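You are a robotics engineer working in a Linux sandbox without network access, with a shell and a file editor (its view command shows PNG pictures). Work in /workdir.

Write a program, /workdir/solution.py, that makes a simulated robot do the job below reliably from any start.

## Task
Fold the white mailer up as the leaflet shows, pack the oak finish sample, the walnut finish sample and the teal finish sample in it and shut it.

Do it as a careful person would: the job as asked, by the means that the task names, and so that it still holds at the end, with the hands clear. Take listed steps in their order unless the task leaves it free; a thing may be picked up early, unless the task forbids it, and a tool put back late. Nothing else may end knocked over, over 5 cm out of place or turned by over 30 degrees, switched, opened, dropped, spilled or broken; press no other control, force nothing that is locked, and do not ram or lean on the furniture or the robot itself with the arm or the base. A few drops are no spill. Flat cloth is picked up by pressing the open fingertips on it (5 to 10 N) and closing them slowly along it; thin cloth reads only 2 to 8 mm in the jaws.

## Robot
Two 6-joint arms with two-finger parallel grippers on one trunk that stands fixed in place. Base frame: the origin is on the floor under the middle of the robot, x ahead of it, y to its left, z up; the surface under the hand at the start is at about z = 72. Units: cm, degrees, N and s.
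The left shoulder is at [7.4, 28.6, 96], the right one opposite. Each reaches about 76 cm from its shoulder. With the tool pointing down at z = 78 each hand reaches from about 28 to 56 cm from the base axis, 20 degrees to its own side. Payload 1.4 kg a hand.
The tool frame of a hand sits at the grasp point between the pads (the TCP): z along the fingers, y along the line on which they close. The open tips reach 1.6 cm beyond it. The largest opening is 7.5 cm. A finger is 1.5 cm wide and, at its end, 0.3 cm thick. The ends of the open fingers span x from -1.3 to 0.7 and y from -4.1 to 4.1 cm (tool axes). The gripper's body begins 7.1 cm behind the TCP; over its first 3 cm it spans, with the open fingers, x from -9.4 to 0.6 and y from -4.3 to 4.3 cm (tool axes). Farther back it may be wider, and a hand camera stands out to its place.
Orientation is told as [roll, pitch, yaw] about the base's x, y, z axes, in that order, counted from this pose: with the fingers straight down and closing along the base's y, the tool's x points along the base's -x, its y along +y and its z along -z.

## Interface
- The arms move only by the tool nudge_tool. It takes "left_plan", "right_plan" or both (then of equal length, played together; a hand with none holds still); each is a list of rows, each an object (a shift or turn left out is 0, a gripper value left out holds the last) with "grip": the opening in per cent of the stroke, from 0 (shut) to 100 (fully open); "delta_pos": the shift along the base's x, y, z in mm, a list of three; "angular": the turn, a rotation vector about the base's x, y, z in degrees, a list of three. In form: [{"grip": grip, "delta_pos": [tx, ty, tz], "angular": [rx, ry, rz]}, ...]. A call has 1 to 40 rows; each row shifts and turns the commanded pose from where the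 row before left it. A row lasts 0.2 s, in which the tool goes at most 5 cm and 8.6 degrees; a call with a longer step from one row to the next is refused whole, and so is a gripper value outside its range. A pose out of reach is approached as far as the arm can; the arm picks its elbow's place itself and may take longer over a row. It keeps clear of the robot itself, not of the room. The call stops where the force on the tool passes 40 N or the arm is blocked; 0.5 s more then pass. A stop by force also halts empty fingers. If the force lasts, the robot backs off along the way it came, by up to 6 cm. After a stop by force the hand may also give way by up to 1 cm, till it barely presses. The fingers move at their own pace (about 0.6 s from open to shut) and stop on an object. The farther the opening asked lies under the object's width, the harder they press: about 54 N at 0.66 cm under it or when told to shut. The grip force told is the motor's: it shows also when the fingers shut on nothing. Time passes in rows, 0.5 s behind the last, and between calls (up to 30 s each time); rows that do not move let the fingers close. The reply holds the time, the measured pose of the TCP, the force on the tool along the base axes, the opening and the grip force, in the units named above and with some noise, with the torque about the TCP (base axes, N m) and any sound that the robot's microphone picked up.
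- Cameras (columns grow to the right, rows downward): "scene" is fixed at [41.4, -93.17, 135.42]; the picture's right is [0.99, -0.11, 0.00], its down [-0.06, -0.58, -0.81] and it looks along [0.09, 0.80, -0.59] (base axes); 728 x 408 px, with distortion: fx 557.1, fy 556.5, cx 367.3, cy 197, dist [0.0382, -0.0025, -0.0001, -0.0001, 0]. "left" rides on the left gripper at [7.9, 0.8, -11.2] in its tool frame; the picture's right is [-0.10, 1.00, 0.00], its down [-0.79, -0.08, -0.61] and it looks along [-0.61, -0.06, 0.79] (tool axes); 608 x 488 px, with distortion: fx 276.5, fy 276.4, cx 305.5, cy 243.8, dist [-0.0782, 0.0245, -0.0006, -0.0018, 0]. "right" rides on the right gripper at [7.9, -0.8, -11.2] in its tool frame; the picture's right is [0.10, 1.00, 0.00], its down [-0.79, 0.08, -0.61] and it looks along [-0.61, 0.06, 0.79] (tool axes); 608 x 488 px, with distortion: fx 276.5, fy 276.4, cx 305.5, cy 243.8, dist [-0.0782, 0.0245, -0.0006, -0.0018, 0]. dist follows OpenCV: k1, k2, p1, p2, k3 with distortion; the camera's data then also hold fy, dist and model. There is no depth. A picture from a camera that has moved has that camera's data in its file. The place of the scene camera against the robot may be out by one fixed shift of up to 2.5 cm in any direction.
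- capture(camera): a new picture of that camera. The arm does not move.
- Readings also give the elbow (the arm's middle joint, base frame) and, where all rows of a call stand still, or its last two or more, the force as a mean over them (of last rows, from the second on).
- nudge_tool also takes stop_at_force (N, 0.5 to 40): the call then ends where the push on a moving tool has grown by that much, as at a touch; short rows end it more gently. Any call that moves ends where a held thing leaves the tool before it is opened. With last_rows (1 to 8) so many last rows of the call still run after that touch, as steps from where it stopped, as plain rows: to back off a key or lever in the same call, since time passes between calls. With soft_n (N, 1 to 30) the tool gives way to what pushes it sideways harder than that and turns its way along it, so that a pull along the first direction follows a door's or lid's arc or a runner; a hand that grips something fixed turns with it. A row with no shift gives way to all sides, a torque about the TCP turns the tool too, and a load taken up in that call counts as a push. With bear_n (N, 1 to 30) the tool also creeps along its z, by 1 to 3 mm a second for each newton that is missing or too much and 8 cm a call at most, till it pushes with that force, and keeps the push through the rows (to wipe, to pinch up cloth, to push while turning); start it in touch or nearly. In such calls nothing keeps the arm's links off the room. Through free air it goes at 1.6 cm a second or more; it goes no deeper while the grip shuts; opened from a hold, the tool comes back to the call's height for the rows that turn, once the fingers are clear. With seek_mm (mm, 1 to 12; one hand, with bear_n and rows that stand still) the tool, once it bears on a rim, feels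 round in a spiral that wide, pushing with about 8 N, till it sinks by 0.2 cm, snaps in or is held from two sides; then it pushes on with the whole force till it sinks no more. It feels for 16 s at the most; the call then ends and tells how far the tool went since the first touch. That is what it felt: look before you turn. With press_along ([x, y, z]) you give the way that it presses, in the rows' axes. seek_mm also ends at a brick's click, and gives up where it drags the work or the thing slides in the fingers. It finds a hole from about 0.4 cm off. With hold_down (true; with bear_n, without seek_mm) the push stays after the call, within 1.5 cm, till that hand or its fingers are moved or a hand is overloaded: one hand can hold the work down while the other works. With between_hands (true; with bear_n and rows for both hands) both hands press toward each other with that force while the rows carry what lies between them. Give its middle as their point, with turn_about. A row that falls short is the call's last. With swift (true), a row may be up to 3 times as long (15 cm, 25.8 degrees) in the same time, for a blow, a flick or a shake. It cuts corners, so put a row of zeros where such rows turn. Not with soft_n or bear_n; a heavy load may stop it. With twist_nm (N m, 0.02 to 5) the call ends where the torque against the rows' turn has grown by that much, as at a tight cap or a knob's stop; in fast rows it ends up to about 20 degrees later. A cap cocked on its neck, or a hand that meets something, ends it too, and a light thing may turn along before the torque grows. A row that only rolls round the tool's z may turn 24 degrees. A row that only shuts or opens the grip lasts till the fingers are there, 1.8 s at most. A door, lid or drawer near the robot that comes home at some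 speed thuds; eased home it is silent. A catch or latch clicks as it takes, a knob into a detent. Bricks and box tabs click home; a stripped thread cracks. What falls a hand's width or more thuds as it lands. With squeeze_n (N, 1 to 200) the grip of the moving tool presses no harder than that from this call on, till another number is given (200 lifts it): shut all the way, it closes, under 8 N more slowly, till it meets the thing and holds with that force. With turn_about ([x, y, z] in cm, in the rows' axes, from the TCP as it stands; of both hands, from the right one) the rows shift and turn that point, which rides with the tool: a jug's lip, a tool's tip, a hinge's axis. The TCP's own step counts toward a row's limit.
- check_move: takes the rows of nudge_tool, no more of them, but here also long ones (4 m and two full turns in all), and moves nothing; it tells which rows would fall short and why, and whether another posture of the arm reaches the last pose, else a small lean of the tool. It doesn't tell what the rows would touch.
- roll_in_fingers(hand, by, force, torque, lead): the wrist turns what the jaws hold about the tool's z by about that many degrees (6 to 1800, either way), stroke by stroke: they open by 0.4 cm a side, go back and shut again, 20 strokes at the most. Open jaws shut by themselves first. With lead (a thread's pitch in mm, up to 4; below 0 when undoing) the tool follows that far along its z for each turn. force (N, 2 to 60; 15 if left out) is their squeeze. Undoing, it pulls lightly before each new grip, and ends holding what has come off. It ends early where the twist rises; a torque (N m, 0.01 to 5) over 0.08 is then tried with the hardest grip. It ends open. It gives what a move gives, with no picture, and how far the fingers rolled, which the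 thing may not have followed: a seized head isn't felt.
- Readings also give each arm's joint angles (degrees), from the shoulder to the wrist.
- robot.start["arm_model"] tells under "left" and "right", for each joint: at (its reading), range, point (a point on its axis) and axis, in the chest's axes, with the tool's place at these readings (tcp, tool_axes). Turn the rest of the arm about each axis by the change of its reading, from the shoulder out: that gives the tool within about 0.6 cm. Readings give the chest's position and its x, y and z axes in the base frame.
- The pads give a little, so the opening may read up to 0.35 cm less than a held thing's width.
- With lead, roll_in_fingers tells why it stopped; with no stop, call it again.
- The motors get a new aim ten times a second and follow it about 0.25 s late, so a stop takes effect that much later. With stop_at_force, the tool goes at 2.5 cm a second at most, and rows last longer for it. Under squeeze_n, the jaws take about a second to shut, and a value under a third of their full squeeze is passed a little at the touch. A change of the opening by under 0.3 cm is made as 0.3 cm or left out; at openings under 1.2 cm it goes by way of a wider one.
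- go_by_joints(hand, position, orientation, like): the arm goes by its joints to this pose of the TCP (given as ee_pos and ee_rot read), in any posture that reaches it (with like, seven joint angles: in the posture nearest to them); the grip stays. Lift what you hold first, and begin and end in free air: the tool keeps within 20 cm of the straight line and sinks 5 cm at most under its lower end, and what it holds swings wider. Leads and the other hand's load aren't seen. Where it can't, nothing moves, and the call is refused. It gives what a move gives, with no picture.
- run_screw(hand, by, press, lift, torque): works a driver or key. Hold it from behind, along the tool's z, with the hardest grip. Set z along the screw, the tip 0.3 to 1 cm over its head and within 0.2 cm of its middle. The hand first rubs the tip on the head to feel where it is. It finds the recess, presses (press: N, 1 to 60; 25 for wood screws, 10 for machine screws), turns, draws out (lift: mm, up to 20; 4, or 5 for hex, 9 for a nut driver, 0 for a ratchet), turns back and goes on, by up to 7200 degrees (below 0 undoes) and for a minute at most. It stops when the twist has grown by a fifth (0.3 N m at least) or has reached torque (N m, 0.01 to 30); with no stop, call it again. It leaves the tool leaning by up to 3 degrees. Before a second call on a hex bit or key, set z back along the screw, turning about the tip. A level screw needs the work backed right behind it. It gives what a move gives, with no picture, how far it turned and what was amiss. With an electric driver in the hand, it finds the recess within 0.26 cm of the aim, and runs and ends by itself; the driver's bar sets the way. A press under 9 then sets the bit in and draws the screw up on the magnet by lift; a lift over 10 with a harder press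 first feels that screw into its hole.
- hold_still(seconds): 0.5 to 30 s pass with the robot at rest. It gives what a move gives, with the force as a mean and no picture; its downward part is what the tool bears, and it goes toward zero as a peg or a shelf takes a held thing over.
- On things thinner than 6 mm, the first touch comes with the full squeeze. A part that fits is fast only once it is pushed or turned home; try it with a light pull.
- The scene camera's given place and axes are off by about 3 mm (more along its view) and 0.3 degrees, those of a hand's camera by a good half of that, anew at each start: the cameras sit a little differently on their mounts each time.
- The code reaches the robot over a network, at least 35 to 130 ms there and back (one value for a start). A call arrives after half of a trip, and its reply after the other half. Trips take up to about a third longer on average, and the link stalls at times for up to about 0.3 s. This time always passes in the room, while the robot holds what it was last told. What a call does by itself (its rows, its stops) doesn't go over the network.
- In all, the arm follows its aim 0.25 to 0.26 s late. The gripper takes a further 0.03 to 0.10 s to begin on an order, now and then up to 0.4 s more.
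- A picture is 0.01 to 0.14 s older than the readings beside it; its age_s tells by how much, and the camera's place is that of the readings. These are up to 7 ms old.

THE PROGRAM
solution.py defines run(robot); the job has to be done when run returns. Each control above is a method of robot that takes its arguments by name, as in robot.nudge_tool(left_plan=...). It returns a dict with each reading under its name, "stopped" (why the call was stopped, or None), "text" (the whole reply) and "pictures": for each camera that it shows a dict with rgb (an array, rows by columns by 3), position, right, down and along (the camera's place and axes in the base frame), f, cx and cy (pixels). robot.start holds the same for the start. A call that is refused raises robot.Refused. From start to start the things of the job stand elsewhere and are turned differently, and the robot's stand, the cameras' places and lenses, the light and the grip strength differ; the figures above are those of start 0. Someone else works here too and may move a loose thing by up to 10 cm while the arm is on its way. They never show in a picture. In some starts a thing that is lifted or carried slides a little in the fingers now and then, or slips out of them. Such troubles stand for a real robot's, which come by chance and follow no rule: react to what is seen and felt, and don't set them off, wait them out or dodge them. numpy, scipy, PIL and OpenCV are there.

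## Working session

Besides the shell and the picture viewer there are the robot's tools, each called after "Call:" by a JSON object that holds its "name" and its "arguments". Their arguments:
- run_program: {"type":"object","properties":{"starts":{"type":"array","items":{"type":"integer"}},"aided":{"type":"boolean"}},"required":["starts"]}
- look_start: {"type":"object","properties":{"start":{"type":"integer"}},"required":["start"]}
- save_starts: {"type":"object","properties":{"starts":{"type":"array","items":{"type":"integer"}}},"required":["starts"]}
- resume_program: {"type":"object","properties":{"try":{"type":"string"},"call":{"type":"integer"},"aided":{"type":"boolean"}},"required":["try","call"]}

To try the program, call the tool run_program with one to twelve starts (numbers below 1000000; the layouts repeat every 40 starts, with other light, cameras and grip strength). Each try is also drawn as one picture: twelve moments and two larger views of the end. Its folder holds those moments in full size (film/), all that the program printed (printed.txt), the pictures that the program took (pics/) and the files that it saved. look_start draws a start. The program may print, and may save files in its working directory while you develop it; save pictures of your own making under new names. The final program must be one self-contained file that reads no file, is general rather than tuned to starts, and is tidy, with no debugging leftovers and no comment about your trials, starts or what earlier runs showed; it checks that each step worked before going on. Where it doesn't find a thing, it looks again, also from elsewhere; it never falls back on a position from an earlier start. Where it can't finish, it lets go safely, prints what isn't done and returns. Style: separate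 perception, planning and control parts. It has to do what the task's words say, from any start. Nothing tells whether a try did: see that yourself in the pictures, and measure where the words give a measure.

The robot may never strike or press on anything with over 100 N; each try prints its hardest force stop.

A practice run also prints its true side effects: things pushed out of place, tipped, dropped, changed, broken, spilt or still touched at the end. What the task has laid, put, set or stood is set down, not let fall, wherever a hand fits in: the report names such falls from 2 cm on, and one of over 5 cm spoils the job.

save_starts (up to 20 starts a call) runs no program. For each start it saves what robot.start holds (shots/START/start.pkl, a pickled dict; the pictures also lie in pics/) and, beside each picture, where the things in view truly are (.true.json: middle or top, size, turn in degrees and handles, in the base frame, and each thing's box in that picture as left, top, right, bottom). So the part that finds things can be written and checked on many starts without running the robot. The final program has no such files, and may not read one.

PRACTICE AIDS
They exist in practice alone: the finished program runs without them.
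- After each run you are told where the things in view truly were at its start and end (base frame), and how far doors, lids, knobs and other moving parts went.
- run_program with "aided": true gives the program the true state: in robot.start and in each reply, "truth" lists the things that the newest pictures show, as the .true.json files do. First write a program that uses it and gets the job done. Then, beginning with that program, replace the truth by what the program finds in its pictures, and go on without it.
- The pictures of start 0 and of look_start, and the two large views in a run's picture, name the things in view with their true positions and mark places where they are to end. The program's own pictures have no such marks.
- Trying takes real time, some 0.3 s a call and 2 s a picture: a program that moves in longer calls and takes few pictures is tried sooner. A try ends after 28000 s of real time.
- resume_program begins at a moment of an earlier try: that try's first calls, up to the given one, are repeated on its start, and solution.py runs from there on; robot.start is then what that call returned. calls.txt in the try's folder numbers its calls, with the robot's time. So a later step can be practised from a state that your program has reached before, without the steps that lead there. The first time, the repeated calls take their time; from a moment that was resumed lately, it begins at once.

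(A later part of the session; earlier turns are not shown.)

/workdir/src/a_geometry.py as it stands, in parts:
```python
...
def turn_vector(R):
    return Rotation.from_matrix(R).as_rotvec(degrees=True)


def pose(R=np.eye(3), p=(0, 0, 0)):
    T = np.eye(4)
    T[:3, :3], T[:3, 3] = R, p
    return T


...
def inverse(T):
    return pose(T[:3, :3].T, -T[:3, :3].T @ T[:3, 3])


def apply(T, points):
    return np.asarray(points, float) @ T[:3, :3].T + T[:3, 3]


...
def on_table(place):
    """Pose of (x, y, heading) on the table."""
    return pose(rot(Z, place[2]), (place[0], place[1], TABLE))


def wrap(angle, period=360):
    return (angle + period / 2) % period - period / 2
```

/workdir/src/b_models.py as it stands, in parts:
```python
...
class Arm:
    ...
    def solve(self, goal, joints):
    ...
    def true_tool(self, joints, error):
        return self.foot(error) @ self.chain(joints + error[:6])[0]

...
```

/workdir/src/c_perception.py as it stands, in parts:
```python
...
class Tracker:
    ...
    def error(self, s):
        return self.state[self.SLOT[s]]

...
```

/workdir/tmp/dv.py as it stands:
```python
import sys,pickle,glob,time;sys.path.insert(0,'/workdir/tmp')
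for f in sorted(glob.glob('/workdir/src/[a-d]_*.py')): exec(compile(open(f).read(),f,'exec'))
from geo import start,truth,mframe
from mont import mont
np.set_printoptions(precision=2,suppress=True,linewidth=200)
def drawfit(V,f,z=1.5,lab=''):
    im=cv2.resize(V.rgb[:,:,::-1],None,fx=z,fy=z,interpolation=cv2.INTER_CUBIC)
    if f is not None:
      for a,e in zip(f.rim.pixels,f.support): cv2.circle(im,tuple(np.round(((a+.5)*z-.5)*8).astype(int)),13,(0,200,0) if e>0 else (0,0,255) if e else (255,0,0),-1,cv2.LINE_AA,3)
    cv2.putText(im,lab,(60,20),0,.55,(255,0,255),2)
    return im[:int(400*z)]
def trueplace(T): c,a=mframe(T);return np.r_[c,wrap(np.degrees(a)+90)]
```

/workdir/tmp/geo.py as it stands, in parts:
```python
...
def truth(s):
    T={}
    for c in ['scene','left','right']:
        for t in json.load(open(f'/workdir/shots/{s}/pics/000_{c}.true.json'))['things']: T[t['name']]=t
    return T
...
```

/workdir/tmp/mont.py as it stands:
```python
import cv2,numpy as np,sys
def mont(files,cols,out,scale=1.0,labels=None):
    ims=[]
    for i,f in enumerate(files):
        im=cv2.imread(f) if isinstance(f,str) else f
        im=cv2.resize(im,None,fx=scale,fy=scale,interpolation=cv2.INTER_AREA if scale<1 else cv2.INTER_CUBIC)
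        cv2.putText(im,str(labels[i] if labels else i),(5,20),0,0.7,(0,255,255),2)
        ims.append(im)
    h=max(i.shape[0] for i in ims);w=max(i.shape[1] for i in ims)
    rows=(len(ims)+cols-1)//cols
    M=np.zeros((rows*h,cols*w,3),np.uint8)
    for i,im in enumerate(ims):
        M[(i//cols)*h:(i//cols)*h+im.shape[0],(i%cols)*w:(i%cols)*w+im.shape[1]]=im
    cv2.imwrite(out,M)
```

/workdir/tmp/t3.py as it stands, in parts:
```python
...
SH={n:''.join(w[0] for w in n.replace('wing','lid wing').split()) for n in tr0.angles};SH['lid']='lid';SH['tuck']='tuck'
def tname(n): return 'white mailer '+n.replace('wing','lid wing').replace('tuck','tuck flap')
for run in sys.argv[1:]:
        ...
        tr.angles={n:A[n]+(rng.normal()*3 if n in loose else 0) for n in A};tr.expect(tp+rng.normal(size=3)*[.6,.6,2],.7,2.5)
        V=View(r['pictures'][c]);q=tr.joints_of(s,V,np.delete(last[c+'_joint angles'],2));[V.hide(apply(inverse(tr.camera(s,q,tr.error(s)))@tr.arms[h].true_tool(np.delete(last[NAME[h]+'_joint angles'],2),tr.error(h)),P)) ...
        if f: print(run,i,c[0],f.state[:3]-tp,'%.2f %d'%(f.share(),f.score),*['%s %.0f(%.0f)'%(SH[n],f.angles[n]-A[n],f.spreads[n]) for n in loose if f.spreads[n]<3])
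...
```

```bash
cd /workdir/tmp; cat > chain.py <<'E'
from dv import *
tr=pickle.load(open('trk.pkl','rb'))[21]
times={float(l.split()[1]) for l in open('/workdir/runs/069_start21/calls.txt')}
chain=[(38,0,166.2),(39,166.2,180.5),(43,180.5,223),(44,223,243.2),(45,243.2,245.7),(47,260,270),(48,246,272),(49,272,283),(52,283,350),(55,350,360),(56,360,393),(58,393,466),(61,466,489),(64,489,531),(69,531,600)]
A={};box=None;out=[]
for run,t0,t1 in chain:
    for e in pickle.load(open(f'/workdir/runs/{run:03d}_start21/rec.pkl','rb')):
        r=e[2]
        if t0<r['t']<=t1 and r['t'] in times: out.append((r['t'],run,e))
out.sort(key=lambda x:x[0]);prev={}
for t,run,e in out:
    r=e[2];now={x['name']:x for x in r.get('truth',[])}
    m=now.get('white mailer')
    if m and (m['tilt']<4 or box is None): box=on_table((*m['centre'][:2],m['yaw']+90))
    if box is None: continue
    ch=[]
    for n,x in sorted(now.items()):
        if 'now' in x:
            k=''.join(w[0] for w in n.split()[2:])
            if abs(x['now']-A.get(k,0))>=1.5: A[k]=x['now'];ch.append('%s=%.0f'%(k,x['now']))
    line=f'{t:5.1f} {e[0]:5s}'
    for s,h in NAME.items():
        q=np.delete(r[h+'_joint angles'],2);arm=tr.arms[s];p,R=e[1][h];qc=arm.solve(pose(R,p),q)
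        if s in prev and abs(prev[s]-qc).max()<0.3: continue
        prev[s]=qc;tq=arm.STIFFNESS*np.radians(qc-q)
        T=inverse(box)@arm.true_tool(q+arm.sag(q)-arm.FLEX*tq,tr.error(s));Rd=inverse(box)@arm.chain(q)[0]
        line+=f' {h[0].upper()} tip{np.round(apply(T,TIP),1)} d{np.round(apply(T,TIP)-apply(Rd,TIP),1)} r{np.round(turn_vector(T[:3,:3]@Rd[:3,:3].T)).astype(int)} o{r[h+"_opening"]:.1f}'
    print(' '.join(line.split()).replace('[ ','[').replace('. ',' '),*ch,'' if m else '?')
print(tr.error(1),tr.error(-1))
E
python chain.py > chain.txt; wc chain.txt; sed -n 1,135p chain.txt
```

```text
  248  3586 17631 chain.txt
35.8 park L tip[10.5 -0 7.7] d[0.2 0.2 -0.5] r[-3 -2 0] o0.0 R tip[-12.2 -4.8 7.3] d[-0.6 -0.5 -0.5] r[2 2 -1] o7.5 
37.0 hold0 L tip[10.6 -0 1.4] d[0.2 0.2 -0.5] r[-3 -2 0] o0.0 
39.9 hold L tip[10.5 -0.1 0.6] d[0.1 0.2 -0.2] r[-2 -2 0] o0.0 
41.1 over R tip[-10.5 -4.9 1.8] d[-0.6 -0.6 -0.5] r[2 2 -1] o7.5 
42.4 down R tip[-10.5 -4.9 0.5] d[-0.7 -0.6 -0.5] r[2 2 -1] o7.5 
44.2 push L tip[10.4 -0.1 0.7] d[0.1 0.2 -0.2] r[-3 -2 0] o0.0 R tip[-8.5 -5 0.7] d[-0.9 -0.5 -0.6] r[2 3 -1] o7.5 
47.0 rise R tip[-1.6 -5.2 12.1] d[-0.7 -0.7 -0.7] r[2 2 -1] o7.5 bw=2 
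48.3 ease L tip[10.5 -0.1 0.6] d[0.1 0.2 -0.2] r[-2 -2 0] o0.0 R tip[-5.2 -4.9 12.5] d[-0.6 -0.6 -0.6] r[2 2 -1] o7.5 
49.8 back R tip[-10.4 -5 5.9] d[-0.6 -0.6 -0.5] r[2 2 -1] o7.5 
50.8 over R tip[-10.5 -4.9 1.8] d[-0.7 -0.6 -0.5] r[2 2 -1] o7.5 
52.1 down R tip[-10.5 -4.9 0.5] d[-0.7 -0.6 -0.5] r[2 2 -1] o7.5 
53.9 push L tip[10.4 -0.1 0.7] d[0.1 0.2 -0.2] r[-3 -2 0] o0.0 R tip[-8.4 -5.1 0.7] d[-0.9 -0.5 -0.6] r[2 3 -1] o7.5 
56.9 rise R tip[-3.8 -5 11.9] d[-0.8 -0.5 -0.7] r[2 3 -1] o7.5 bw=39 fw=6 
58.1 ease L tip[10.5 -0.1 0.7] d[0.1 0.2 -0.2] r[-2 -2 0] o0.0 R tip[-5.3 -5 12.8] d[-0.6 -0.6 -0.6] r[2 2 -1] o7.5 bw=8 fw=1 
61.4 out R tip[-11.1 -4.3 0.8] d[-0.4 -0.6 -0.7] r[3 2 -1] o0.0 
64.2 up R tip[1.1 -4.3 10.2] d[-0.6 -0.7 -1.2] r[3 3 -1] o0.0 bw=67 
65.3 sw R tip[4.3 -4.3 11 ] d[-0.6 -0.7 -1.3] r[3 3 -1] o0.0 bw=84 
66.3 sw R tip[7.4 -4.3 11 ] d[-0.6 -0.8 -1.3] r[2 3 -1] o0.0 bw=100 
67.3 sw R tip[10 -4.3 10.3] d[-0.6 -0.9 -1.2] r[2 2 -1] o0.0 bw=113 
68.2 sw R tip[10.9 -4.3 7.8] d[-0.6 -0.8 -1.3] r[2 2 -1] o0.0 bw=124 
69.0 sw R tip[11.5 -4.4 6.7] d[-0.7 -0.9 -1.3] r[2 3 -1] o0.0 bw=131 
78.3 dn R tip[-0.3 -4.2 10.7] d[-0.5 -0.7 -1.1] r[3 2 -1] o0.0 bw=78 
81.1 rel L tip[6 -0.2 12.9] d[0.1 0.1 -0.3] r[-3 -2 0] o0.0 bw=74 
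85.9 rock L tip[0.1 -0.5 1.4] d[-0.1 -0.3 0 ] r[-4 -1 0] o0.0 R tip[-11.1 -4.1 0.7] d[-0.4 -0.6 -0.7] r[3 2 -1] o0.0 bw=63 
88.8 hold L tip[0.2 -0.6 0.6] d[-0.2 -0.5 0.3] r[-4 -1 0] o0.0 fw=11 
90.3 sw R tip[-11.6 -3.6 1.6] d[-0.7 -0.4 -0.9] r[3 2 -1] o0.0 fw=22 
91.4 sw R tip[-10.9 -3.7 2.9] d[-0.8 -0.3 -0.9] r[3 2 -1] o0.0 fw=35 
92.4 sw R tip[-8.4 -3.6 5.1] d[-0.8 -0.4 -0.9] r[3 2 -1] o0.0 fw=66 
93.5 sw R tip[-7.3 -3.8 3.6] d[-0.8 -0.5 -0.8] r[3 2 -1] o0.0 fw=70 
94.3 sw R tip[-7.1 -3.8 3.6] d[-0.8 -0.4 -0.8] r[3 2 -1] o0.0 fw=72 
95.1 sw R tip[-6.8 -3.7 3 ] d[-0.8 -0.4 -0.9] r[3 2 -1] o0.0 fw=74 
96.0 sw R tip[-6.5 -3.7 3.1] d[-0.9 -0.4 -0.9] r[3 3 -1] o0.0 fw=81 
96.8 sw R tip[-5.5 -3.7 3.2] d[-0.9 -0.5 -0.9] r[3 3 -1] o0.0 fw=97 
97.8 sw R tip[-4.4 -3.7 2.8] d[-0.8 -0.6 -0.9] r[3 2 -1] o0.0 fw=118 
98.8 sw R tip[-3.4 -3.8 2.3] d[-0.7 -0.6 -0.9] r[3 2 -1] o0.0 fw=136 lfe=-2 rfe=-2 
99.7 sw R tip[-3.3 -3.8 2.2] d[-0.7 -0.6 -0.8] r[3 2 -1] o0.0 lfe=-4 rfe=-4 
118.8 rel R tip[-7.4 -0.6 0.5] d[-0.5 -0.8 -0.9] r[3 2 -1] o0.0 fw=82 lfe=-1 rfe=-1 
121.2 rel L tip[3.4 -0.3 11.7] d[-0.1 -0.3 -0 ] r[-3 -1 0] o0.0 
124.0 over L tip[13.5 -0.2 7.3] d[0.3 0.2 -0.6] r[-3 -2 0] o0.0 
125.7 sw L tip[8.3 -0.2 7.1] d[0.2 0.1 -0.4] r[-3 -2 0] o0.0 bw=72 
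126.7 sw L tip[6.1 -0.3 7 ] d[0.1 -0.1 -0.2] r[-3 -2 0] o0.0 bw=90 
127.8 sw L tip[4.1 -0.3 6.6] d[0 -0.2 -0.1] r[-3 -1 0] o0.0 bw=106 
128.8 sw L tip[2.4 -0.2 5.9] d[-0.1 -0.3 0 ] r[-3 -1 0] o0.0 bw=123 
129.8 sw L tip[1.2 -0.1 5 ] d[-0.1 -0.3 0.1] r[-3 -1 0] o0.0 bw=135 
130.9 sw L tip[1 -0.1 4.9] d[-0.1 -0.3 0.1] r[-3 -1 0] o0.0 bw=137 lbe=-2 rbe=-2 
131.7 sw 
132.5 sw L tip[1 -0.1 4.7] d[-0.1 -0.3 0.1] r[-3 -1 0] o0.0 bw=139 lbe=-5 rbe=-5 
133.4 sw lbe=-7 rbe=-7 
134.2 sw 
157.7 rel L tip[14.4 -0.4 7.7] d[0.3 0 -0.4] r[-3 -2 0] o0.0 bw=82 lbe=-1 
159.7 rel R tip[-12.8 -3 11.7] d[-0.5 -0.4 -0.5] r[2 2 -1] o0.0 rbe=-1 
162.3 away R tip[-41.4 2.4 20.1] d[0.1 -0.2 -0 ] r[2 0 -1] o0.0 
166.1 away L tip[-7.9 7.8 17.9] d[-0.9 -0 0.5] r[-4 1 1] o0.0 
168.1 g0 L tip[-7 5.1 4 ] d[-0.8 -0.1 0.5] r[-4 1 1] o5.0 R tip[-41.4 2.4 20.1] d[0.1 -0.2 -0.1] r[2 0 -1] o0.0 
171.8 g1 bw=80 
178.0 carry L tip[-5.7 5.3 4.3] d[0.4 -0.2 0.6] r[0 -4 1] o0.3 bw=75 fw=84 
179.2 hold L tip[-5.6 5.4 4 ] d[0.5 -0.3 0.6] r[0 -4 1] o0.3 fw=87 
182.6 e0 R tip[9.1 -13.9 1.8] d[0.6 -0.4 -0.2] r[-1 4 -1] o0.0 
183.9 rbe R tip[5.5 -13.8 1.2] d[0.6 -0.4 -0.3] r[-1 3 -1] o0.0 rbe=19 
184.9 rbe R tip[4 -13.1 1.6] d[0.6 -0.4 -0.4] r[-1 3 -1] o0.0 rbe=40 
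186.0 rbe R tip[3 -11.7 2 ] d[0.6 -0.4 -0.7] r[-1 4 -1] o0.0 rbe=64 
187.0 rbe R tip[2.8 -10.1 2.4] d[0.6 -0.5 -0.9] r[-1 3 -1] o0.0 rbe=86 
188.0 rbe R tip[3 -8.6 2.4] d[0.7 -0.5 -1.1] r[-1 3 -1] o0.0 rbe=109 
189.1 rbe R tip[4 -7.3 2.7] d[0.7 -0.6 -1.2] r[-1 3 -1] o0.0 bw=70 rbe=131 
189.9 rbe R tip[4.4 -7.2 2.9] d[0.7 -0.6 -1.2] r[-1 3 -1] o0.0 bw=66 rbe=135 
196.0 e1 R tip[3.5 -12.5 3.2] d[0.6 -0.4 -0.7] r[0 4 -1] o0.0 rbe=78 
197.2 e2 R tip[0.3 -18.3 6.1] d[0.6 -0.3 -0.6] r[0 3 -1] o0.0 
201.5 e0 R tip[-7.9 -14.3 1.9] d[0.3 -0.9 -0.8] r[-1 3 -1] o0.0 
202.8 rfe R tip[-4.6 -14 2.3] d[0.2 -0.9 -0.8] r[-1 3 -1] o0.0 rfe=24 
203.8 rfe R tip[-3.6 -13.1 2.3] d[0.2 -0.9 -0.8] r[-1 3 -1] o0.0 rfe=46 
204.9 rfe R tip[-2.1 -12.1 2.2] d[0.2 -0.9 -0.8] r[-1 3 -1] o0.0 rfe=67 
205.9 rfe R tip[-1.7 -10.2 2.3] d[0.2 -0.9 -0.8] r[-2 3 -1] o0.0 rfe=90 
206.9 rfe R tip[-2.1 -8.5 2.2] d[0.2 -1 -0.8] r[-2 3 -1] o0.0 rfe=114 
208.0 rfe R tip[-2.7 -7.2 2.2] d[0.3 -1 -0.8] r[-2 3 -1] o0.0 rfe=134 
214.0 e1 R tip[-3.1 -13 1.8] d[0.2 -0.8 -0.7] r[-1 3 -1] o0.0 rfe=77 
215.2 e2 R tip[-1.2 -18.8 8.6] d[0 -0.6 -0.7] r[-1 3 -1] o0.0 
219.5 rb0 R tip[13.2 -12.7 7.8] d[0.4 -0.4 -0.6] r[0 4 -1] o0.0 
222.1 rb1 R tip[5.4 -12.5 10.2] d[0.4 -0.4 -0.6] r[-1 3 -1] o0.0 bw=92 fw=89 rlw=6 
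225.6 s0 R tip[-0.4 -26.2 2.9] d[0.4 -0.1 -0 ] r[0 3 -1] o0.0 bw=82 fw=87 
227.8 tilt L tip[-5.3 6 4.7] d[0.3 -0 0.5] r[0 -4 1] o0.3 R tip[-0.5 -26.2 1.1] d[0.4 -0.1 -0 ] r[0 3 -1] o0.0 low=2 lwt=2 
229.2 under R tip[-0.4 -21.6 0.8] d[0.4 -0.3 -0.2] r[0 3 -1] o0.0 
231.3 hold L tip[-5.7 5.4 4 ] d[0.5 -0.3 0.6] r[0 -4 1] o0.3 low=1 riw=4 row=8 rwt=5 
232.9 up R tip[-0.5 -18.5 7.4] d[0.4 -0.4 -0.4] r[0 3 -1] o0.0 riw=11 rlw=2 row=32 rwt=12 
234.3 up R tip[-0.8 -11.8 9.3] d[0.2 -0.7 -0.8] r[-1 3 -1] o0.0 bw=77 rbe=86 rfe=88 riw=4 row=76 rwt=5 
236.0 roll R tip[-0.8 -10.6 9.3] d[0.2 -0.8 -0.9] r[-1 3 -1] o3.0 rbe=90 rfe=90 riw=7 row=90 rwt=9 
237.0 roll R tip[-0.7 -10.5 8.6] d[0.3 -0.9 -0.8] r[-1 2 -1] o5.0 riw=13 rwt=28 
238.2 roll R tip[-0.7 -10.1 7.6] d[0.4 -0.9 -0.6] r[-1 2 -1] o6.5 rbe=95 rwt=61 
239.3 roll R tip[-0.6 -9.9 6.1] d[0.4 -0.9 -0.6] r[-1 2 -1] o6.5 riw=50 rwt=65 
240.6 vee R tip[-0.3 -9.2 4.7] d[0.5 -0.9 -0.5] r[-1 2 -1] o5.5 rbe=90 riw=73 row=88 rwt=62 
241.6 vee R tip[0 -8.8 3.5] d[0.5 -0.9 -0.6] r[-1 2 -1] o4.2 riw=86 rwt=59 
243.1 vee L tip[-5.8 5.3 4 ] d[0.3 -0.2 0.5] r[0 -4 1] o0.3 R tip[0.1 -8.9 3.3] d[0.4 -1 -0.7] r[-1 2 -1] o2.5 riw=103 rwt=54 
245.6 pinch riw=114 rwt=52 
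248.3 lean L tip[-5.2 5.5 4.1] d[0.4 -0.2 0.4] r[0 -4 0] o0.3 R tip[2.2 -8.8 1.5] d[0.6 -1 -0.9] r[-1 2 -1] o3.0 bw=79 fw=91 riw=111 rwt=50 
249.9 hold R tip[2.2 -9.1 1.4] d[0.6 -0.9 -0.8] r[-1 2 -1] o1.9 riw=115 rwt=54 
252.0 hold riw=121 row=90 
253.6 open L tip[-5.9 5.4 3.7] d[0.3 -0.1 0.3] r[0 -4 0] o3.0 bw=81 rwt=58 
259.4 off L tip[10.8 18.2 9.6] d[-0 0.3 -0 ] r[2 -3 0] o0.0 rwt=60 
260.9 in L tip[10.6 11.6 9.4] d[-0 0.2 0.1] r[1 -3 0] o0.0 riw=120 
263.1 hold L tip[7.1 11.3 11.2] d[0 0.3 0.1] r[1 -3 0] o0.0 llw=17 l=8 
264.3 hold L tip[6.9 11.3 11.2] d[0.1 0.3 0.1] r[1 -3 0] o0.0 
265.6 hold L tip[6.9 11.2 11 ] d[0.2 0.3 0.1] r[1 -4 0] o0.0 
268.3 hold R tip[2.2 -9.5 1.4] d[0.8 -0.8 -0.6] r[-1 1 -1] o0.9 
270.9 hold R tip[1.9 -9.5 0.7] d[1.2 -0.6 -0.2] r[0 1 -1] o0.9 bw=90 llw=10 l=4 riw=114 rwt=66 
274.7 hold R tip[2.2 -9.5 1.6] d[0.7 -0.8 -0.6] r[-1 1 -1] o0.9 llw=8 
276.4 hold R tip[2.1 -9.5 2.1] d[0.8 -0.8 -0.7] r[-1 2 -1] o0.9 llw=6 l=2 riw=113 rwt=67 
279.2 hold R tip[2 -9.3 1.9] d[1 -0.6 -0.4] r[0 1 -1] o0.9 
280.6 hold bw=91 fw=90 llw=8 riw=94 rwt=86 
282.3 hold 
284.5 rb2 L tip[4 20.6 10.6] d[-0.1 0.5 -0.3] r[2 -3 0] o0.0 llw=6 
287.1 hold R tip[3 -9.2 2.1] d[1 -0.7 -0.6] r[0 1 -1] o0.9 riw=92 rwt=88 
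288.9 e0 L tip[7.4 14.3 0.7] d[-0.1 0.3 -0.4] r[1 -3 0] o0.0 
290.2 lbe L tip[4.4 14.1 0.9] d[-0 0.3 -0.3] r[1 -3 0] o0.0 lbe=29 
291.2 lbe L tip[2.8 13.1 1.9] d[-0 0.3 -0.1] r[1 -3 0] o0.0 lbe=50 
292.3 lbe L tip[2.1 11.6 3.3] d[0 0.3 0.3] r[1 -3 0] o0.0 lbe=70 
293.3 lbe L tip[1.7 9.9 4.3] d[-0 0.3 0.6] r[1 -3 1] o0.0 lbe=92 
294.4 lbe L tip[2.2 8.4 4.7] d[-0.1 0.2 0.9] r[0 -3 1] o0.0 lbe=113 
295.4 lbe L tip[3.2 7.2 4.9] d[-0.1 0.2 1.1] r[0 -3 1] o0.0 lbe=137 
301.4 e1 L tip[2.2 12.9 4.1] d[-0.1 0.3 0.4] r[1 -3 1] o0.0 lbe=78 
302.7 e2 L tip[-1.3 18.6 6.9] d[-0.1 0.5 0 ] r[2 -3 0] o0.0 
306.7 e0 L tip[-8.4 13.6 3.9] d[0.3 0.3 0.6] r[1 -3 1] o0.0 
307.9 lfe L tip[-5 13.6 3.8] d[0.2 0.3 0.6] r[1 -3 1] o0.0 lfe=16 
309.0 lfe L tip[-3.8 12.9 3.6] d[0.2 0.3 0.6] r[1 -3 1] o0.0 lfe=38 
310.1 lfe L tip[-2.7 11.8 3.5] d[0.2 0.2 0.6] r[1 -3 1] o0.0 lfe=64 
311.2 lfe L tip[-2.2 10.1 3.6] d[0.2 0.2 0.6] r[0 -3 1] o0.0 lfe=94 
312.2 lfe L tip[-2.5 8.3 3.6] d[0.2 0.1 0.7] r[0 -3 1] o0.0 lfe=127 
313.3 lfe L tip[-2.7 6.8 3.7] d[0.3 0 0.8] r[0 -3 1] o0.0 lfe=146 
314.1 lfe L tip[-2.7 6.8 3.7] d[0.3 0 0.8] r[0 -4 1] o0.0 
315.0 lfe L tip[-2.8 6.7 3.7] d[0.4 0 0.8] r[0 -4 1] o0.0 
315.8 lfe L tip[-2.7 6.7 3.7] d[0.4 0 0.8] r[0 -4 1] o0.0 
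316.6 lfe 
323.0 e1 L tip[-3.2 12.5 3.5] d[0.3 0.2 0.6] r[1 -3 1] o0.0 lfe=87 
324.2 e2 L tip[-1 18.4 10.2] d[0.2 0.5 0.4] r[1 -3 1] o0.0 
327.7 pk0 L tip[1.6 13.8 12.5] d[0 0.4 0.6] r[1 -3 1] o0.0 
329.1 pk1 L tip[5.4 14.3 12.9] d[-0.1 0.3 0.6] r[1 -3 1] o0.0 llw=-1 l=-2 
330.4 pk2 L tip[1.6 13.7 12.6] d[0 0.4 0.6] r[1 -3 1] o0.0 llw=3 
```

```bash
cd /workdir/tmp; sed -n 136,250p chain.txt
```

```text
332.4 s0 L tip[-1.8 26.8 3 ] d[-0 0.7 -0.4] r[2 -3 0] o0.0 
335.1 tilt L tip[-1.5 26.9 0.9] d[0 0.7 -0.4] r[2 -3 0] o0.0 R tip[3.2 -9.8 2.1] d[0.7 -0.8 -1 ] r[-1 2 -1] o0.9 
336.3 under L tip[-1.4 21.7 0.8] d[0.1 0.6 -0.3] r[2 -3 0] o0.0 
339.1 hold R tip[3 -9 2.1] d[1 -0.6 -0.6] r[0 1 -1] o0.9 liw=6 low=10 lwt=7 
340.7 up L tip[-1.9 18.4 7.8] d[0 0.5 -0.1] r[2 -3 0] o0.0 bw=88 liw=10 low=34 lwt=11 
342.3 up L tip[-1.6 11 11.6] d[0.1 0.2 0.8] r[0 -3 1] o0.0 lfe=89 liw=6 low=81 lwt=7 
343.1 roll L tip[-1.5 9.9 11.2] d[0 0.1 1 ] r[0 -3 1] o3.0 liw=10 low=90 lwt=12 
344.1 roll L tip[-1.4 9.2 10.4] d[0.1 -0 1 ] r[0 -4 1] o5.0 lbe=90 liw=14 lwt=31 
345.2 roll L tip[-1.4 8.5 9.1] d[0.2 -0.2 1 ] r[-1 -4 1] o6.5 lwt=54 
346.2 roll L tip[-1.5 8.4 7.3] d[0.2 -0.3 1 ] r[-1 -4 1] o6.5 liw=12 low=87 lwt=82 
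347.3 vee L tip[-1.4 8.3 5.7] d[0.2 -0.3 1 ] r[-1 -4 1] o5.5 liw=33 low=85 lwt=84 
348.3 vee L tip[-1 8.4 4.5] d[0.2 -0.3 1 ] r[-1 -4 1] o4.3 low=89 lwt=98 
349.3 vee L tip[-0.7 9.1 3.8] d[0.2 -0.2 1.1] r[-1 -4 1] o2.6 liw=58 
351.1 low L tip[-0.2 8.7 2.3] d[0.2 -0.2 1.1] r[-1 -4 1] o3.2 
352.9 pinch L tip[-0.3 9.7 2.3] d[0.2 -0.2 1.1] r[-1 -4 1] o0.9 fw=88 liw=106 lwt=74 
355.5 palm L tip[1.7 9.6 4.7] d[-0.1 -0.1 1.4] r[-1 -4 1] o1.5 liw=101 lwt=78 
358.0 hold L tip[2 9.8 4.2] d[0.1 -0.2 1.6] r[-1 -4 1] o1.1 lwt=80 
359.8 hold L tip[1.8 9.7 4.1] d[-0.1 -0.2 1.5] r[-1 -4 1] o1.1 
362.8 hold L tip[1.8 9.8 2.9] d[0.3 -0.3 1.7] r[-1 -4 1] o0.9 liw=98 lwt=82 
365.2 hold L tip[1.5 9.8 2.6] d[-0.1 -0.1 1.3] r[-1 -3 1] o0.9 
366.5 un0 L tip[1.5 9.7 2.6] d[-0 -0.2 1.4] r[-1 -4 1] o0.9 
367.9 un1 
369.7 un2 L tip[-1.5 12.7 11.5] d[-0.1 -0.1 1.3] r[-1 -4 1] o3.0 
373.2 w0 L tip[7.5 12.7 11.8] d[-0.3 0.2 -0.1] r[1 -3 0] o0.0 fw=89 
374.7 llw L tip[4.6 12.8 12.2] d[-0.2 0.3 0 ] r[2 -3 0] o0.0 bw=91 llw=19 l=6 
375.8 llw L tip[3.6 12.2 12.4] d[-0.2 0.3 0.2] r[1 -3 0] o0.0 llw=33 l=8 
376.8 llw L tip[2.2 11.1 12.5] d[-0.2 0.3 0.3] r[1 -3 0] o0.0 llw=60 l=6 
377.8 llw L tip[1.4 9.3 12.7] d[-0.3 0.2 0.5] r[1 -3 1] o0.0 llw=87 l=2 
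378.9 llw L tip[1.5 7.7 13 ] d[-0.3 0.2 0.9] r[0 -3 1] o0.0 llw=109 l=-0 
380.0 llw L tip[2.3 6.3 13.7] d[-0.4 0.2 1.3] r[0 -3 1] o0.0 llw=127 l=-2 
381.2 llw L tip[3.7 5.5 14.3] d[-0.5 0.2 1.5] r[-1 -3 1] o0.0 bw=90 llw=145 l=-4 
382.0 llw L tip[4 5.1 14.4] d[-0.5 0.2 1.6] r[-1 -3 1] o0.0 llw=150 
392.9 w1 L tip[2.2 11.6 12.5] d[-0.3 0.3 0.4] r[1 -3 0] o0.0 llw=89 l=-2 
395.0 look L tip[-3.2 21.5 13.7] d[-0.2 0.6 -0.1] r[2 -3 0] o0.0 
397.6 un0 R tip[2.9 -9.5 2.1] d[0.6 -1 -1 ] r[-1 2 -1] o0.9 
399.1 un1 
400.9 un2 R tip[-0.5 -12.2 10.5] d[0.6 -0.9 -1 ] r[-1 2 -1] o3.0 
402.7 away R tip[-2 -18.7 11.3] d[0.2 -0.8 -0.7] r[-1 2 -1] o7.0 
405.5 p0 R tip[-8 -35.9 4.8] d[0.2 -0 -0.2] r[1 3 -1] o7.3 
406.9 p1 R tip[-7.9 -35.9 1.9] d[0.2 -0 -0.2] r[1 3 -1] o7.3 
409.5 p2 
410.7 p3 R tip[-8.5 -35.7 10.6] d[0.1 -0 -0.2] r[1 3 -1] o5.2 
414.3 p4 R tip[0.8 -2.4 1 ] d[0.5 -1.2 -0.9] r[-2 2 -1] o5.2 
416.0 p5 R tip[1.1 -1.9 0.8] d[0.6 -1.1 -0.8] r[-2 2 -1] o5.2 
417.4 p6 R tip[1.2 -2.1 0.7] d[0.5 -1.2 -0.9] r[-2 2 -1] o6.8 
419.6 p7 R tip[-1.8 -17 9.9] d[0.2 -0.8 -0.7] r[-1 2 -1] o7.1 
422.4 p0 R tip[0.4 -37.2 4.9] d[0.1 -0 -0.2] r[1 3 -1] o7.1 
423.8 p1 R tip[0.8 -37.3 2 ] d[0.2 -0 -0.2] r[1 3 -1] o7.1 
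426.5 p2 
427.7 p3 R tip[0.7 -37.1 10.4] d[0.1 -0 -0.2] r[1 3 -1] o5.2 
431.1 p4 R tip[0.7 -2.6 2.7] d[0.5 -1.2 -0.9] r[-2 2 -1] o5.2 
432.8 p5 R tip[1 -2.1 2.4] d[0.6 -1.1 -0.8] r[-2 2 -1] o5.2 
434.2 p6 R tip[1 -2.2 1.6] d[0.5 -1.2 -0.9] r[-2 2 -1] o6.8 
436.6 p7 R tip[-1.8 -17.2 9.9] d[0.2 -0.8 -0.7] r[-1 2 -1] o7.1 
439.8 p0 R tip[9.7 -38.5 4.9] d[0.1 -0 -0.3] r[1 3 -1] o7.1 
441.1 p1 R tip[9.7 -38.6 1.9] d[0.1 -0.1 -0.2] r[1 3 -1] o7.1 
443.8 p2 
446.5 p3 L tip[-3.1 21.6 13.8] d[-0.2 0.6 -0.1] r[2 -3 0] o0.0 R tip[9.4 -38.5 10.4] d[0.1 -0 -0.3] r[1 3 -1] o1.5 
447.6 p3 L tip[-3.2 21.5 13.9] d[-0.1 0.6 -0.1] r[2 -3 0] o0.0 
451.2 p4 R tip[1 -2.2 4.3] d[0.5 -1.1 -0.9] r[-2 2 -1] o0.0 
452.9 p5 R tip[1 -2.2 3.8] d[0.6 -1.1 -0.8] r[-2 2 -1] o0.0 
454.3 p6 R tip[1.1 -2.1 3.2] d[0.5 -1.1 -0.9] r[-2 2 -1] o6.8 
456.4 p7 R tip[-1.7 -17 9.7] d[0.2 -0.8 -0.7] r[-1 2 -1] o6.8 
460.3 c0 L tip[-1.9 9.4 6.3] d[-0.2 -0.2 1.4] r[-2 -4 1] o3.5 
462.9 c1 
467.3 w0 L tip[-1.7 9.6 6.6] d[0.2 -0.3 1.8] r[-2 -4 1] o0.9 R tip[8.8 -12.7 12.5] d[0.6 -0.4 -0.6] r[0 4 -1] o0.0 
469.4 rlw R tip[3.8 -12.9 11.5] d[0.7 -0.4 -0.8] r[0 4 -1] o0.0 bw=91 rlw=26 
470.4 rlw R tip[2.5 -11.7 11.9] d[0.8 -0.4 -1 ] r[0 3 -1] o0.0 l=6 rlw=49 
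471.4 rlw R tip[2.2 -9.6 12.2] d[0.7 -0.5 -1 ] r[0 4 -1] o0.0 l=3 rlw=80 
472.5 rlw R tip[2.8 -7.3 11.6] d[0.7 -0.5 -1.3] r[-1 4 0] o0.0 l=-1 rlw=118 
473.5 rlw R tip[4.1 -6.1 11.5] d[0.7 -0.6 -1.5] r[-1 3 0] o0.0 l=-4 rlw=145 
474.4 rlw R tip[4.7 -5.9 11.4] d[0.7 -0.6 -1.6] r[-1 3 0] o0.0 rlw=150 
484.9 w1 R tip[1.1 -11.3 11.3] d[0.7 -0.4 -1 ] r[0 4 0] o0.0 bw=89 rlw=89 
485.9 w2 R tip[-0.8 -15.1 13.1] d[0.7 -0.4 -0.9] r[0 4 -1] o0.0 
491.2 t0 R tip[5.6 -4.3 21.5] d[0.3 -0.7 -0.9] r[-1 4 -1] o4.0 l=-2 
495.0 t1 l=2 tf=-3 
497.6 t2 R tip[3.2 -4 21.1] d[0.3 -0.8 -1.4] r[-1 3 -1] o0.2 low=90 l=6 tf=18 
499.9 t2 R tip[2.9 -4 19.8] d[0.8 -0.6 -1.7] r[-1 3 0] o0.2 l=0 tf=58 
501.9 t2 R tip[3.1 -4.1 18.6] d[1.1 -0.4 -1.7] r[-1 3 0] o0.2 l=-2 tf=81 
504.8 t3 R tip[2.4 -3.9 17.3] d[1.1 -0.4 -1.3] r[-1 2 0] o2.5 l=4 tf=74 
506.0 tuck R tip[2.6 -3.9 17.3] d[1.2 -0.3 -1.2] r[-1 2 0] o2.5 tf=76 
507.2 tuck R tip[2.8 -4 17.2] d[1.2 -0.3 -1.1] r[-1 2 0] o2.5 tf=80 
508.7 tuck R tip[2.6 -4 16 ] d[1.2 -0.3 -1.1] r[-1 2 0] o2.5 tf=108 
510.4 tuck R tip[3.5 -4.1 15.6] d[1.2 -0.3 -1.1] r[-1 2 0] o2.5 l=-0 tf=120 
511.6 tuck R tip[3.9 -4.2 15.5] d[1.2 -0.3 -1.1] r[-1 2 0] o2.5 l=-2 tf=123 
512.7 tuck R tip[4.4 -4.2 15.5] d[1.2 -0.3 -1.1] r[-1 2 0] o2.5 l=-5 tf=126 
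513.9 tuck R tip[5.1 -4.2 15.4] d[1.2 -0.2 -1.1] r[-1 2 0] o2.5 l=-7 tf=129 
515.4 tuck R tip[6 -4.2 15.3] d[1.2 -0.3 -1.2] r[-1 2 0] o2.4 bw=87 l=-9 tf=133 
525.8 t5 L tip[-2 9.7 6.4] d[-0.2 -0.2 1.5] r[-2 -4 1] o0.9 R tip[4.2 -4 16.7] d[1.2 -0.3 -1.8] r[-1 3 0] o2.4 l=-4 tf=95 
526.9 t5 R tip[2.4 -4 16.7] d[1.1 -0.5 -1.7] r[-1 3 0] o2.4 bw=90 l=3 tf=88 
527.9 t6 R tip[-2.6 -8.1 16.5] d[1 -0.5 -1.8] r[-2 3 0] o2.4 tf=80 
534.9 away R tip[-6.7 -9.1 7.5] d[0.7 -0.9 -1.4] r[-2 3 -1] o0.0 
536.0 un0 L tip[-1.9 9.8 6.3] d[-0.2 -0.2 1.4] r[-2 -3 1] o0.9 
537.4 un1 
540.3 un2 L tip[-3.6 14.4 15.1] d[-0.2 0.4 0.7] r[1 -3 1] o3.0 
542.8 h0 L tip[6.5 -0.7 20.3] d[-0.3 0 0.9] r[0 -3 1] o0.0 R tip[-6.1 -1.6 3.7] d[0.8 -1 -1.6] r[-2 3 -1] o0.0 
545.0 h1 L tip[6.9 -0.4 17.6] d[-0.2 -0 1.1] r[0 -3 1] o0.0 l=0 
546.4 lid L tip[4.4 -0.4 17.5] d[-0.1 -0 1.2] r[-1 -4 1] o0.0 l=12 
547.7 lid L tip[1.9 -0.4 16.6] d[-0.1 -0 1.2] r[-1 -4 1] o0.0 l=25 
548.9 lid L tip[-0.6 -0.4 14.9] d[-0.1 -0 1.2] r[-1 -3 1] o0.0 l=41 
551.1 rise L tip[-1.3 -0.5 14.2] d[-0.1 -0 1.2] r[-1 -3 1] o0.0 R tip[-8.5 -1.8 9.8] d[0.7 -1 -1.6] r[-2 3 -1] o0.0 l=46 
553.8 in R tip[-4.8 -2.5 10.1] d[0.6 -1 -1.5] r[-2 3 -1] o0.0 tf=107 
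555.5 in R tip[-2.9 -2.9 9.6] d[0.5 -1 -1.7] r[-2 3 -1] o0.0 tf=134 
557.0 lid L tip[-1.6 -0.4 13.6] d[-0 -0 1.2] r[-1 -4 1] o0.0 R tip[-3.1 -2.9 9.1] d[0.5 -1.1 -1.7] r[-2 3 -1] o0.0 l=50 
558.0 lid L tip[-2.3 -0.3 12.9] d[-0.1 -0 1.2] r[-1 -4 1] o0.0 R tip[-3.4 -2.8 8.3] d[0.5 -1.1 -1.7] r[-2 3 -1] o0.0 l=56 
559.3 lid L tip[-2.7 -0.2 11.9] d[-0 -0 1.3] r[-1 -4 1] o0.0 R tip[-3.8 -2.9 7.4] d[0.5 -1.1 -1.7] r[-2 3 -1] o0.0 l=62 tf=129 
561.4 out R tip[-8.5 -1.5 9.2] d[0.7 -1 -1.6] r[-2 3 -1] o0.0 tf=106 
563.1 lid L tip[-3.8 -0.1 8 ] d[-0.1 -0 1.2] r[-1 -3 1] o0.0 l=84 tf=95 
564.7 hold L tip[-4 0.4 6.9] d[0 -0 1.2] r[-1 -4 1] o0.0 l=91 tf=88 
566.7 hold L tip[-3.9 0.4 6.8] d[0.2 -0.1 1.4] r[-1 -4 1] o0.0 
569.0 hold L tip[-3.8 0.5 6.9] d[0.4 -0.2 1.6] r[-1 -5 1] o0.0 
578.0 up L tip[-4 -0 16.7] d[-0.3 0 1 ] r[-1 -3 1] o0.0 
[ 0.29  0.09  0.01 -3.76  0.96  0.77 -1.11  0.1   0.19  0.06 -0.76 -0.   -0.16 -0.11  0.17 -0.01 -0.02  0.  ] [-0.09  0.26 -0.23  2.25 -0.29  1.29  1.31 -0.09 -0.3  -0.04 -0.6  -0.    0.08  0.1   0.21 -0.02  0.04  0.02]
```

```bash
cd /workdir/tmp; cat > t6.py <<'E'
from dv import *
for n in range(40):
    T=truth(n);p=trueplace(T)
    print(n,np.round(p).astype(int),'board',np.round(T['walnut finish sample']['centre'][:2]).astype(int),int(wrap(T['walnut finish sample']['yaw']+90)),[(k[:7],np.round(v['centre'][:2]).astype(int).tolist(),v.get('size')) for k,v in T.items() if 'mailer' not in k and 'sample' not in k])
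E
python t6.py; cat top.py; python top.py 0 20; ls -la top*.png
```

```text
0 [44  0 67] board [ 46 -29] 156 []
1 [47 10  7] board [ 51 -26] 5 []
2 [28 10 33] board [ 34 -27] -34 []
3 [47 13 11] board [ 51 -25] 25 [('white s', [20, -67], None), ('lipping', [45, -70], [20.0, 8.0, 1.8])]
4 [37 22  9] board [ 40 -15] -14 []
5 [37 11 29] board [ 39 -21] 12 []
6 [ 37  25 -11] board [ 40 -15] -159 []
7 [ 41   7 -29] board [ 47 -26] -159 []
8 [ 41  13 -27] board [ 43 -26] -18 []
9 [ 41  16 -37] board [ 46 -18] -171 [('white s', [15, -62], None), ('lipping', [40, -65], [20.0, 8.0, 1.8])]
10 [ 38   2 -27] board [ 45 -28] 21 []
11 [ 28  17 -34] board [ 32 -14] 175 []
12 [44 16 -2] board [ 47 -16] 7 []
13 [ 40  10 -19] board [ 42 -22] 11 []
14 [ 3 52 20] board [42 25] -69 [('white s', [47, -26], None), ('lipping', [67, -11], [20.0, 8.0, 1.8])]
15 [45  8 15] board [ 54 -26] 10 []
16 [39 12 17] board [ 44 -22] 16 []
17 [29 16 38] board [ 38 -14] 17 []
18 [36 19 13] board [ 45 -11] 1 []
19 [ 41  15 -14] board [ 48 -22] -3 [('white s', [20, -62], None), ('lipping', [45, -65], [20.0, 8.0, 1.8])]
20 [49 30 12] board [ 54 -14] 123 [('lipping', [45, -60], [20.0, 8.0, 1.8]), ('white s', [20, -57], None), ('painted', [68, -61], [22.0, 8.0, 1.8])]
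21 [41  5 23] board [ 46 -25] -4 []
22 [32  5 -7] board [ 44 -31] -15 []
23 [ 42  13 -19] board [ 49 -27] 151 [('white s', [15, -67], None), ('lipping', [40, -70], [20.0, 8.0, 1.8])]
24 [37 15 29] board [ 40 -19] -8 []
25 [ 38   6 -13] board [ 48 -31] 20 []
26 [52 29 71] board [ 49 -11] 111 [('white s', [20, -57], None), ('lipping', [45, -60], [20.0, 8.0, 1.8])]
27 [32 13 37] board [ 34 -22] 34 []
28 [36 16 -2] board [ 40 -18] -8 []
29 [ 45  25 -42] board [ 54 -17] 165 [('lipping', [45, -60], [20.0, 8.0, 1.8]), ('white s', [20, -57], None)]
30 [47 11 31] board [ 47 -22] -2 [('white s', [20, -62], None), ('lipping', [45, -65], [20.0, 8.0, 1.8])]
31 [34 17  3] board [ 42 -18] 14 [('lipping', [35, -65], [20.0, 8.0, 1.8]), ('white s', [10, -62], None)]
32 [31 19 22] board [ 37 -13] 7 [('lipping', [30, -60], [20.0, 8.0, 1.8])]
33 [37 27  2] board [ 43 -16] 175 [('lipping', [35, -60], [20.0, 8.0, 1.8]), ('painted', [58, -61], [22.0, 8.0, 1.8])]
34 [43 14 -9] board [ 53 -16] 179 [('white s', [20, -57], None), ('lipping', [45, -60], [20.0, 8.0, 1.8])]
35 [ 42  19 -30] board [ 44 -12] 3 [('white s', [15, -57], None), ('lipping', [40, -60], [20.0, 8.0, 1.8])]
36 [41  8 14] board [ 54 -26] -159 [('white s', [20, -67], None), ('lipping', [45, -70], [20.0, 8.0, 1.8])]
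37 [31  7 -1] board [ 41 -29] 4 []
38 [ 46  23 -20] board [ 50 -15] 63 []
39 [ 32  16 -23] board [ 43 -21] -19 [('lipping', [35, -65], [20.0, 8.0, 1.8]), ('white s', [10, -62], None)]
import sys; sys.path.insert(0,'/workdir/tmp')
from geo import *; from mont import mont
def top(cam,z=72,s=3.0,X=(-20,100),Y=(-55,85)):
    xs=np.arange(X[1],X[0],-1/s);ys=np.arange(Y[1],Y[0],-1/s)
    P=np.stack(np.broadcast_arrays(xs[:,None],ys[None,:],z),-1).astype(float)
    cam={k:(np.array(v) if isinstance(v,list) else v) for k,v in cam.items()}
    uv=project(cam,P).astype(np.float32); d=(P-cam['position'])@cam['along']; uv[d<5]=-9
    return cv2.remap(np.ascontiguousarray(cam['rgb'][:,:,::-1]),uv[...,0],uv[...,1],cv2.INTER_LINEAR)
if __name__=='__main__':
    ims=[];S=range(int(sys.argv[1]),int(sys.argv[2]))
    for s in S:
        st=start(s);T=truth(s);im=top(st['pictures']['scene'])
        for c in ('right','left'):
            o=top(st['pictures'][c]);m=(im.max(2)<55)&(o.max(2)>55);im[m]=o[m]
        f=lambda p:(int((85-p[1])*3),int((100-p[0])*3))
        for p in [(6,30),(6,-30),(40,0)]: cv2.circle(im,f(p),3,(0,0,255),-1)
        ims.append(im)
        m=T['white mailer'];b=T.get('sample board',T.get('walnut finish sample',dict(centre=[0,0],yaw=0)));print(s,m['centre'][:2],m['yaw'],b['centre'][:2],b['yaw'],end=' | ')
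    mont(ims,5,'/workdir/tmp/z.png',0.9,list(S))
0 [43.8, 0.4] -23.0 [45.9, -29.3] 66.0 | 1 [46.6, 10.1] -83.0 [50.8, -25.8] -85.0 | 2 [28.4, 10.1] -57.0 [34.5, -27.4] -124.0 | 3 [46.6, 13.2] -79.0 [51.2, -24.9] -65.0 | 4 [37.1, 21.6] -81.0 [40.2, -15.3] -104.0 | 5 [37.1, 11.4] -61.0 [39.1, -20.7] -78.0 | 6 [37.0, 25.1] -101.0 [40.5, -15.3] 111.0 | 7 [41.3, 7.2] -119.0 [47.3, -25.7] 111.0 | 8 [40.8, 13.3] -117.0 [43.4, -26.3] -108.0 | 9 [40.6, 16.3] -127.0 [46.0, -18.5] 99.0 | 10 [38.2, 2.1] -117.0 [44.9, -28.5] -69.0 | 11 [28.0, 16.7] -123.0 [31.9, -13.8] 85.0 | 12 [43.7, 15.6] -92.0 [46.9, -16.5] -83.0 | 13 [39.5, 10.1] -109.0 [42.2, -21.9] -79.0 | 14 [3.3, 52.1] -70.0 [41.9, 24.6] -159.0 | 15 [45.0, 8.2] -75.0 [54.0, -26.0] -80.0 | 16 [39.1, 12.3] -73.0 [43.8, -22.2] -74.0 | 17 [29.3, 15.9] -51.0 [37.6, -14.4] -73.0 | 18 [36.2, 19.4] -77.0 [44.9, -11.0] -89.0 | 19 [41.2, 15.0] -104.0 [47.9, -21.9] -93.0 | -rw-r--r-- 1 agent agent 3095103 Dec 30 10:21 top0.png
-rw-r--r-- 1 agent agent 3020520 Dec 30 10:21 top1.png
```

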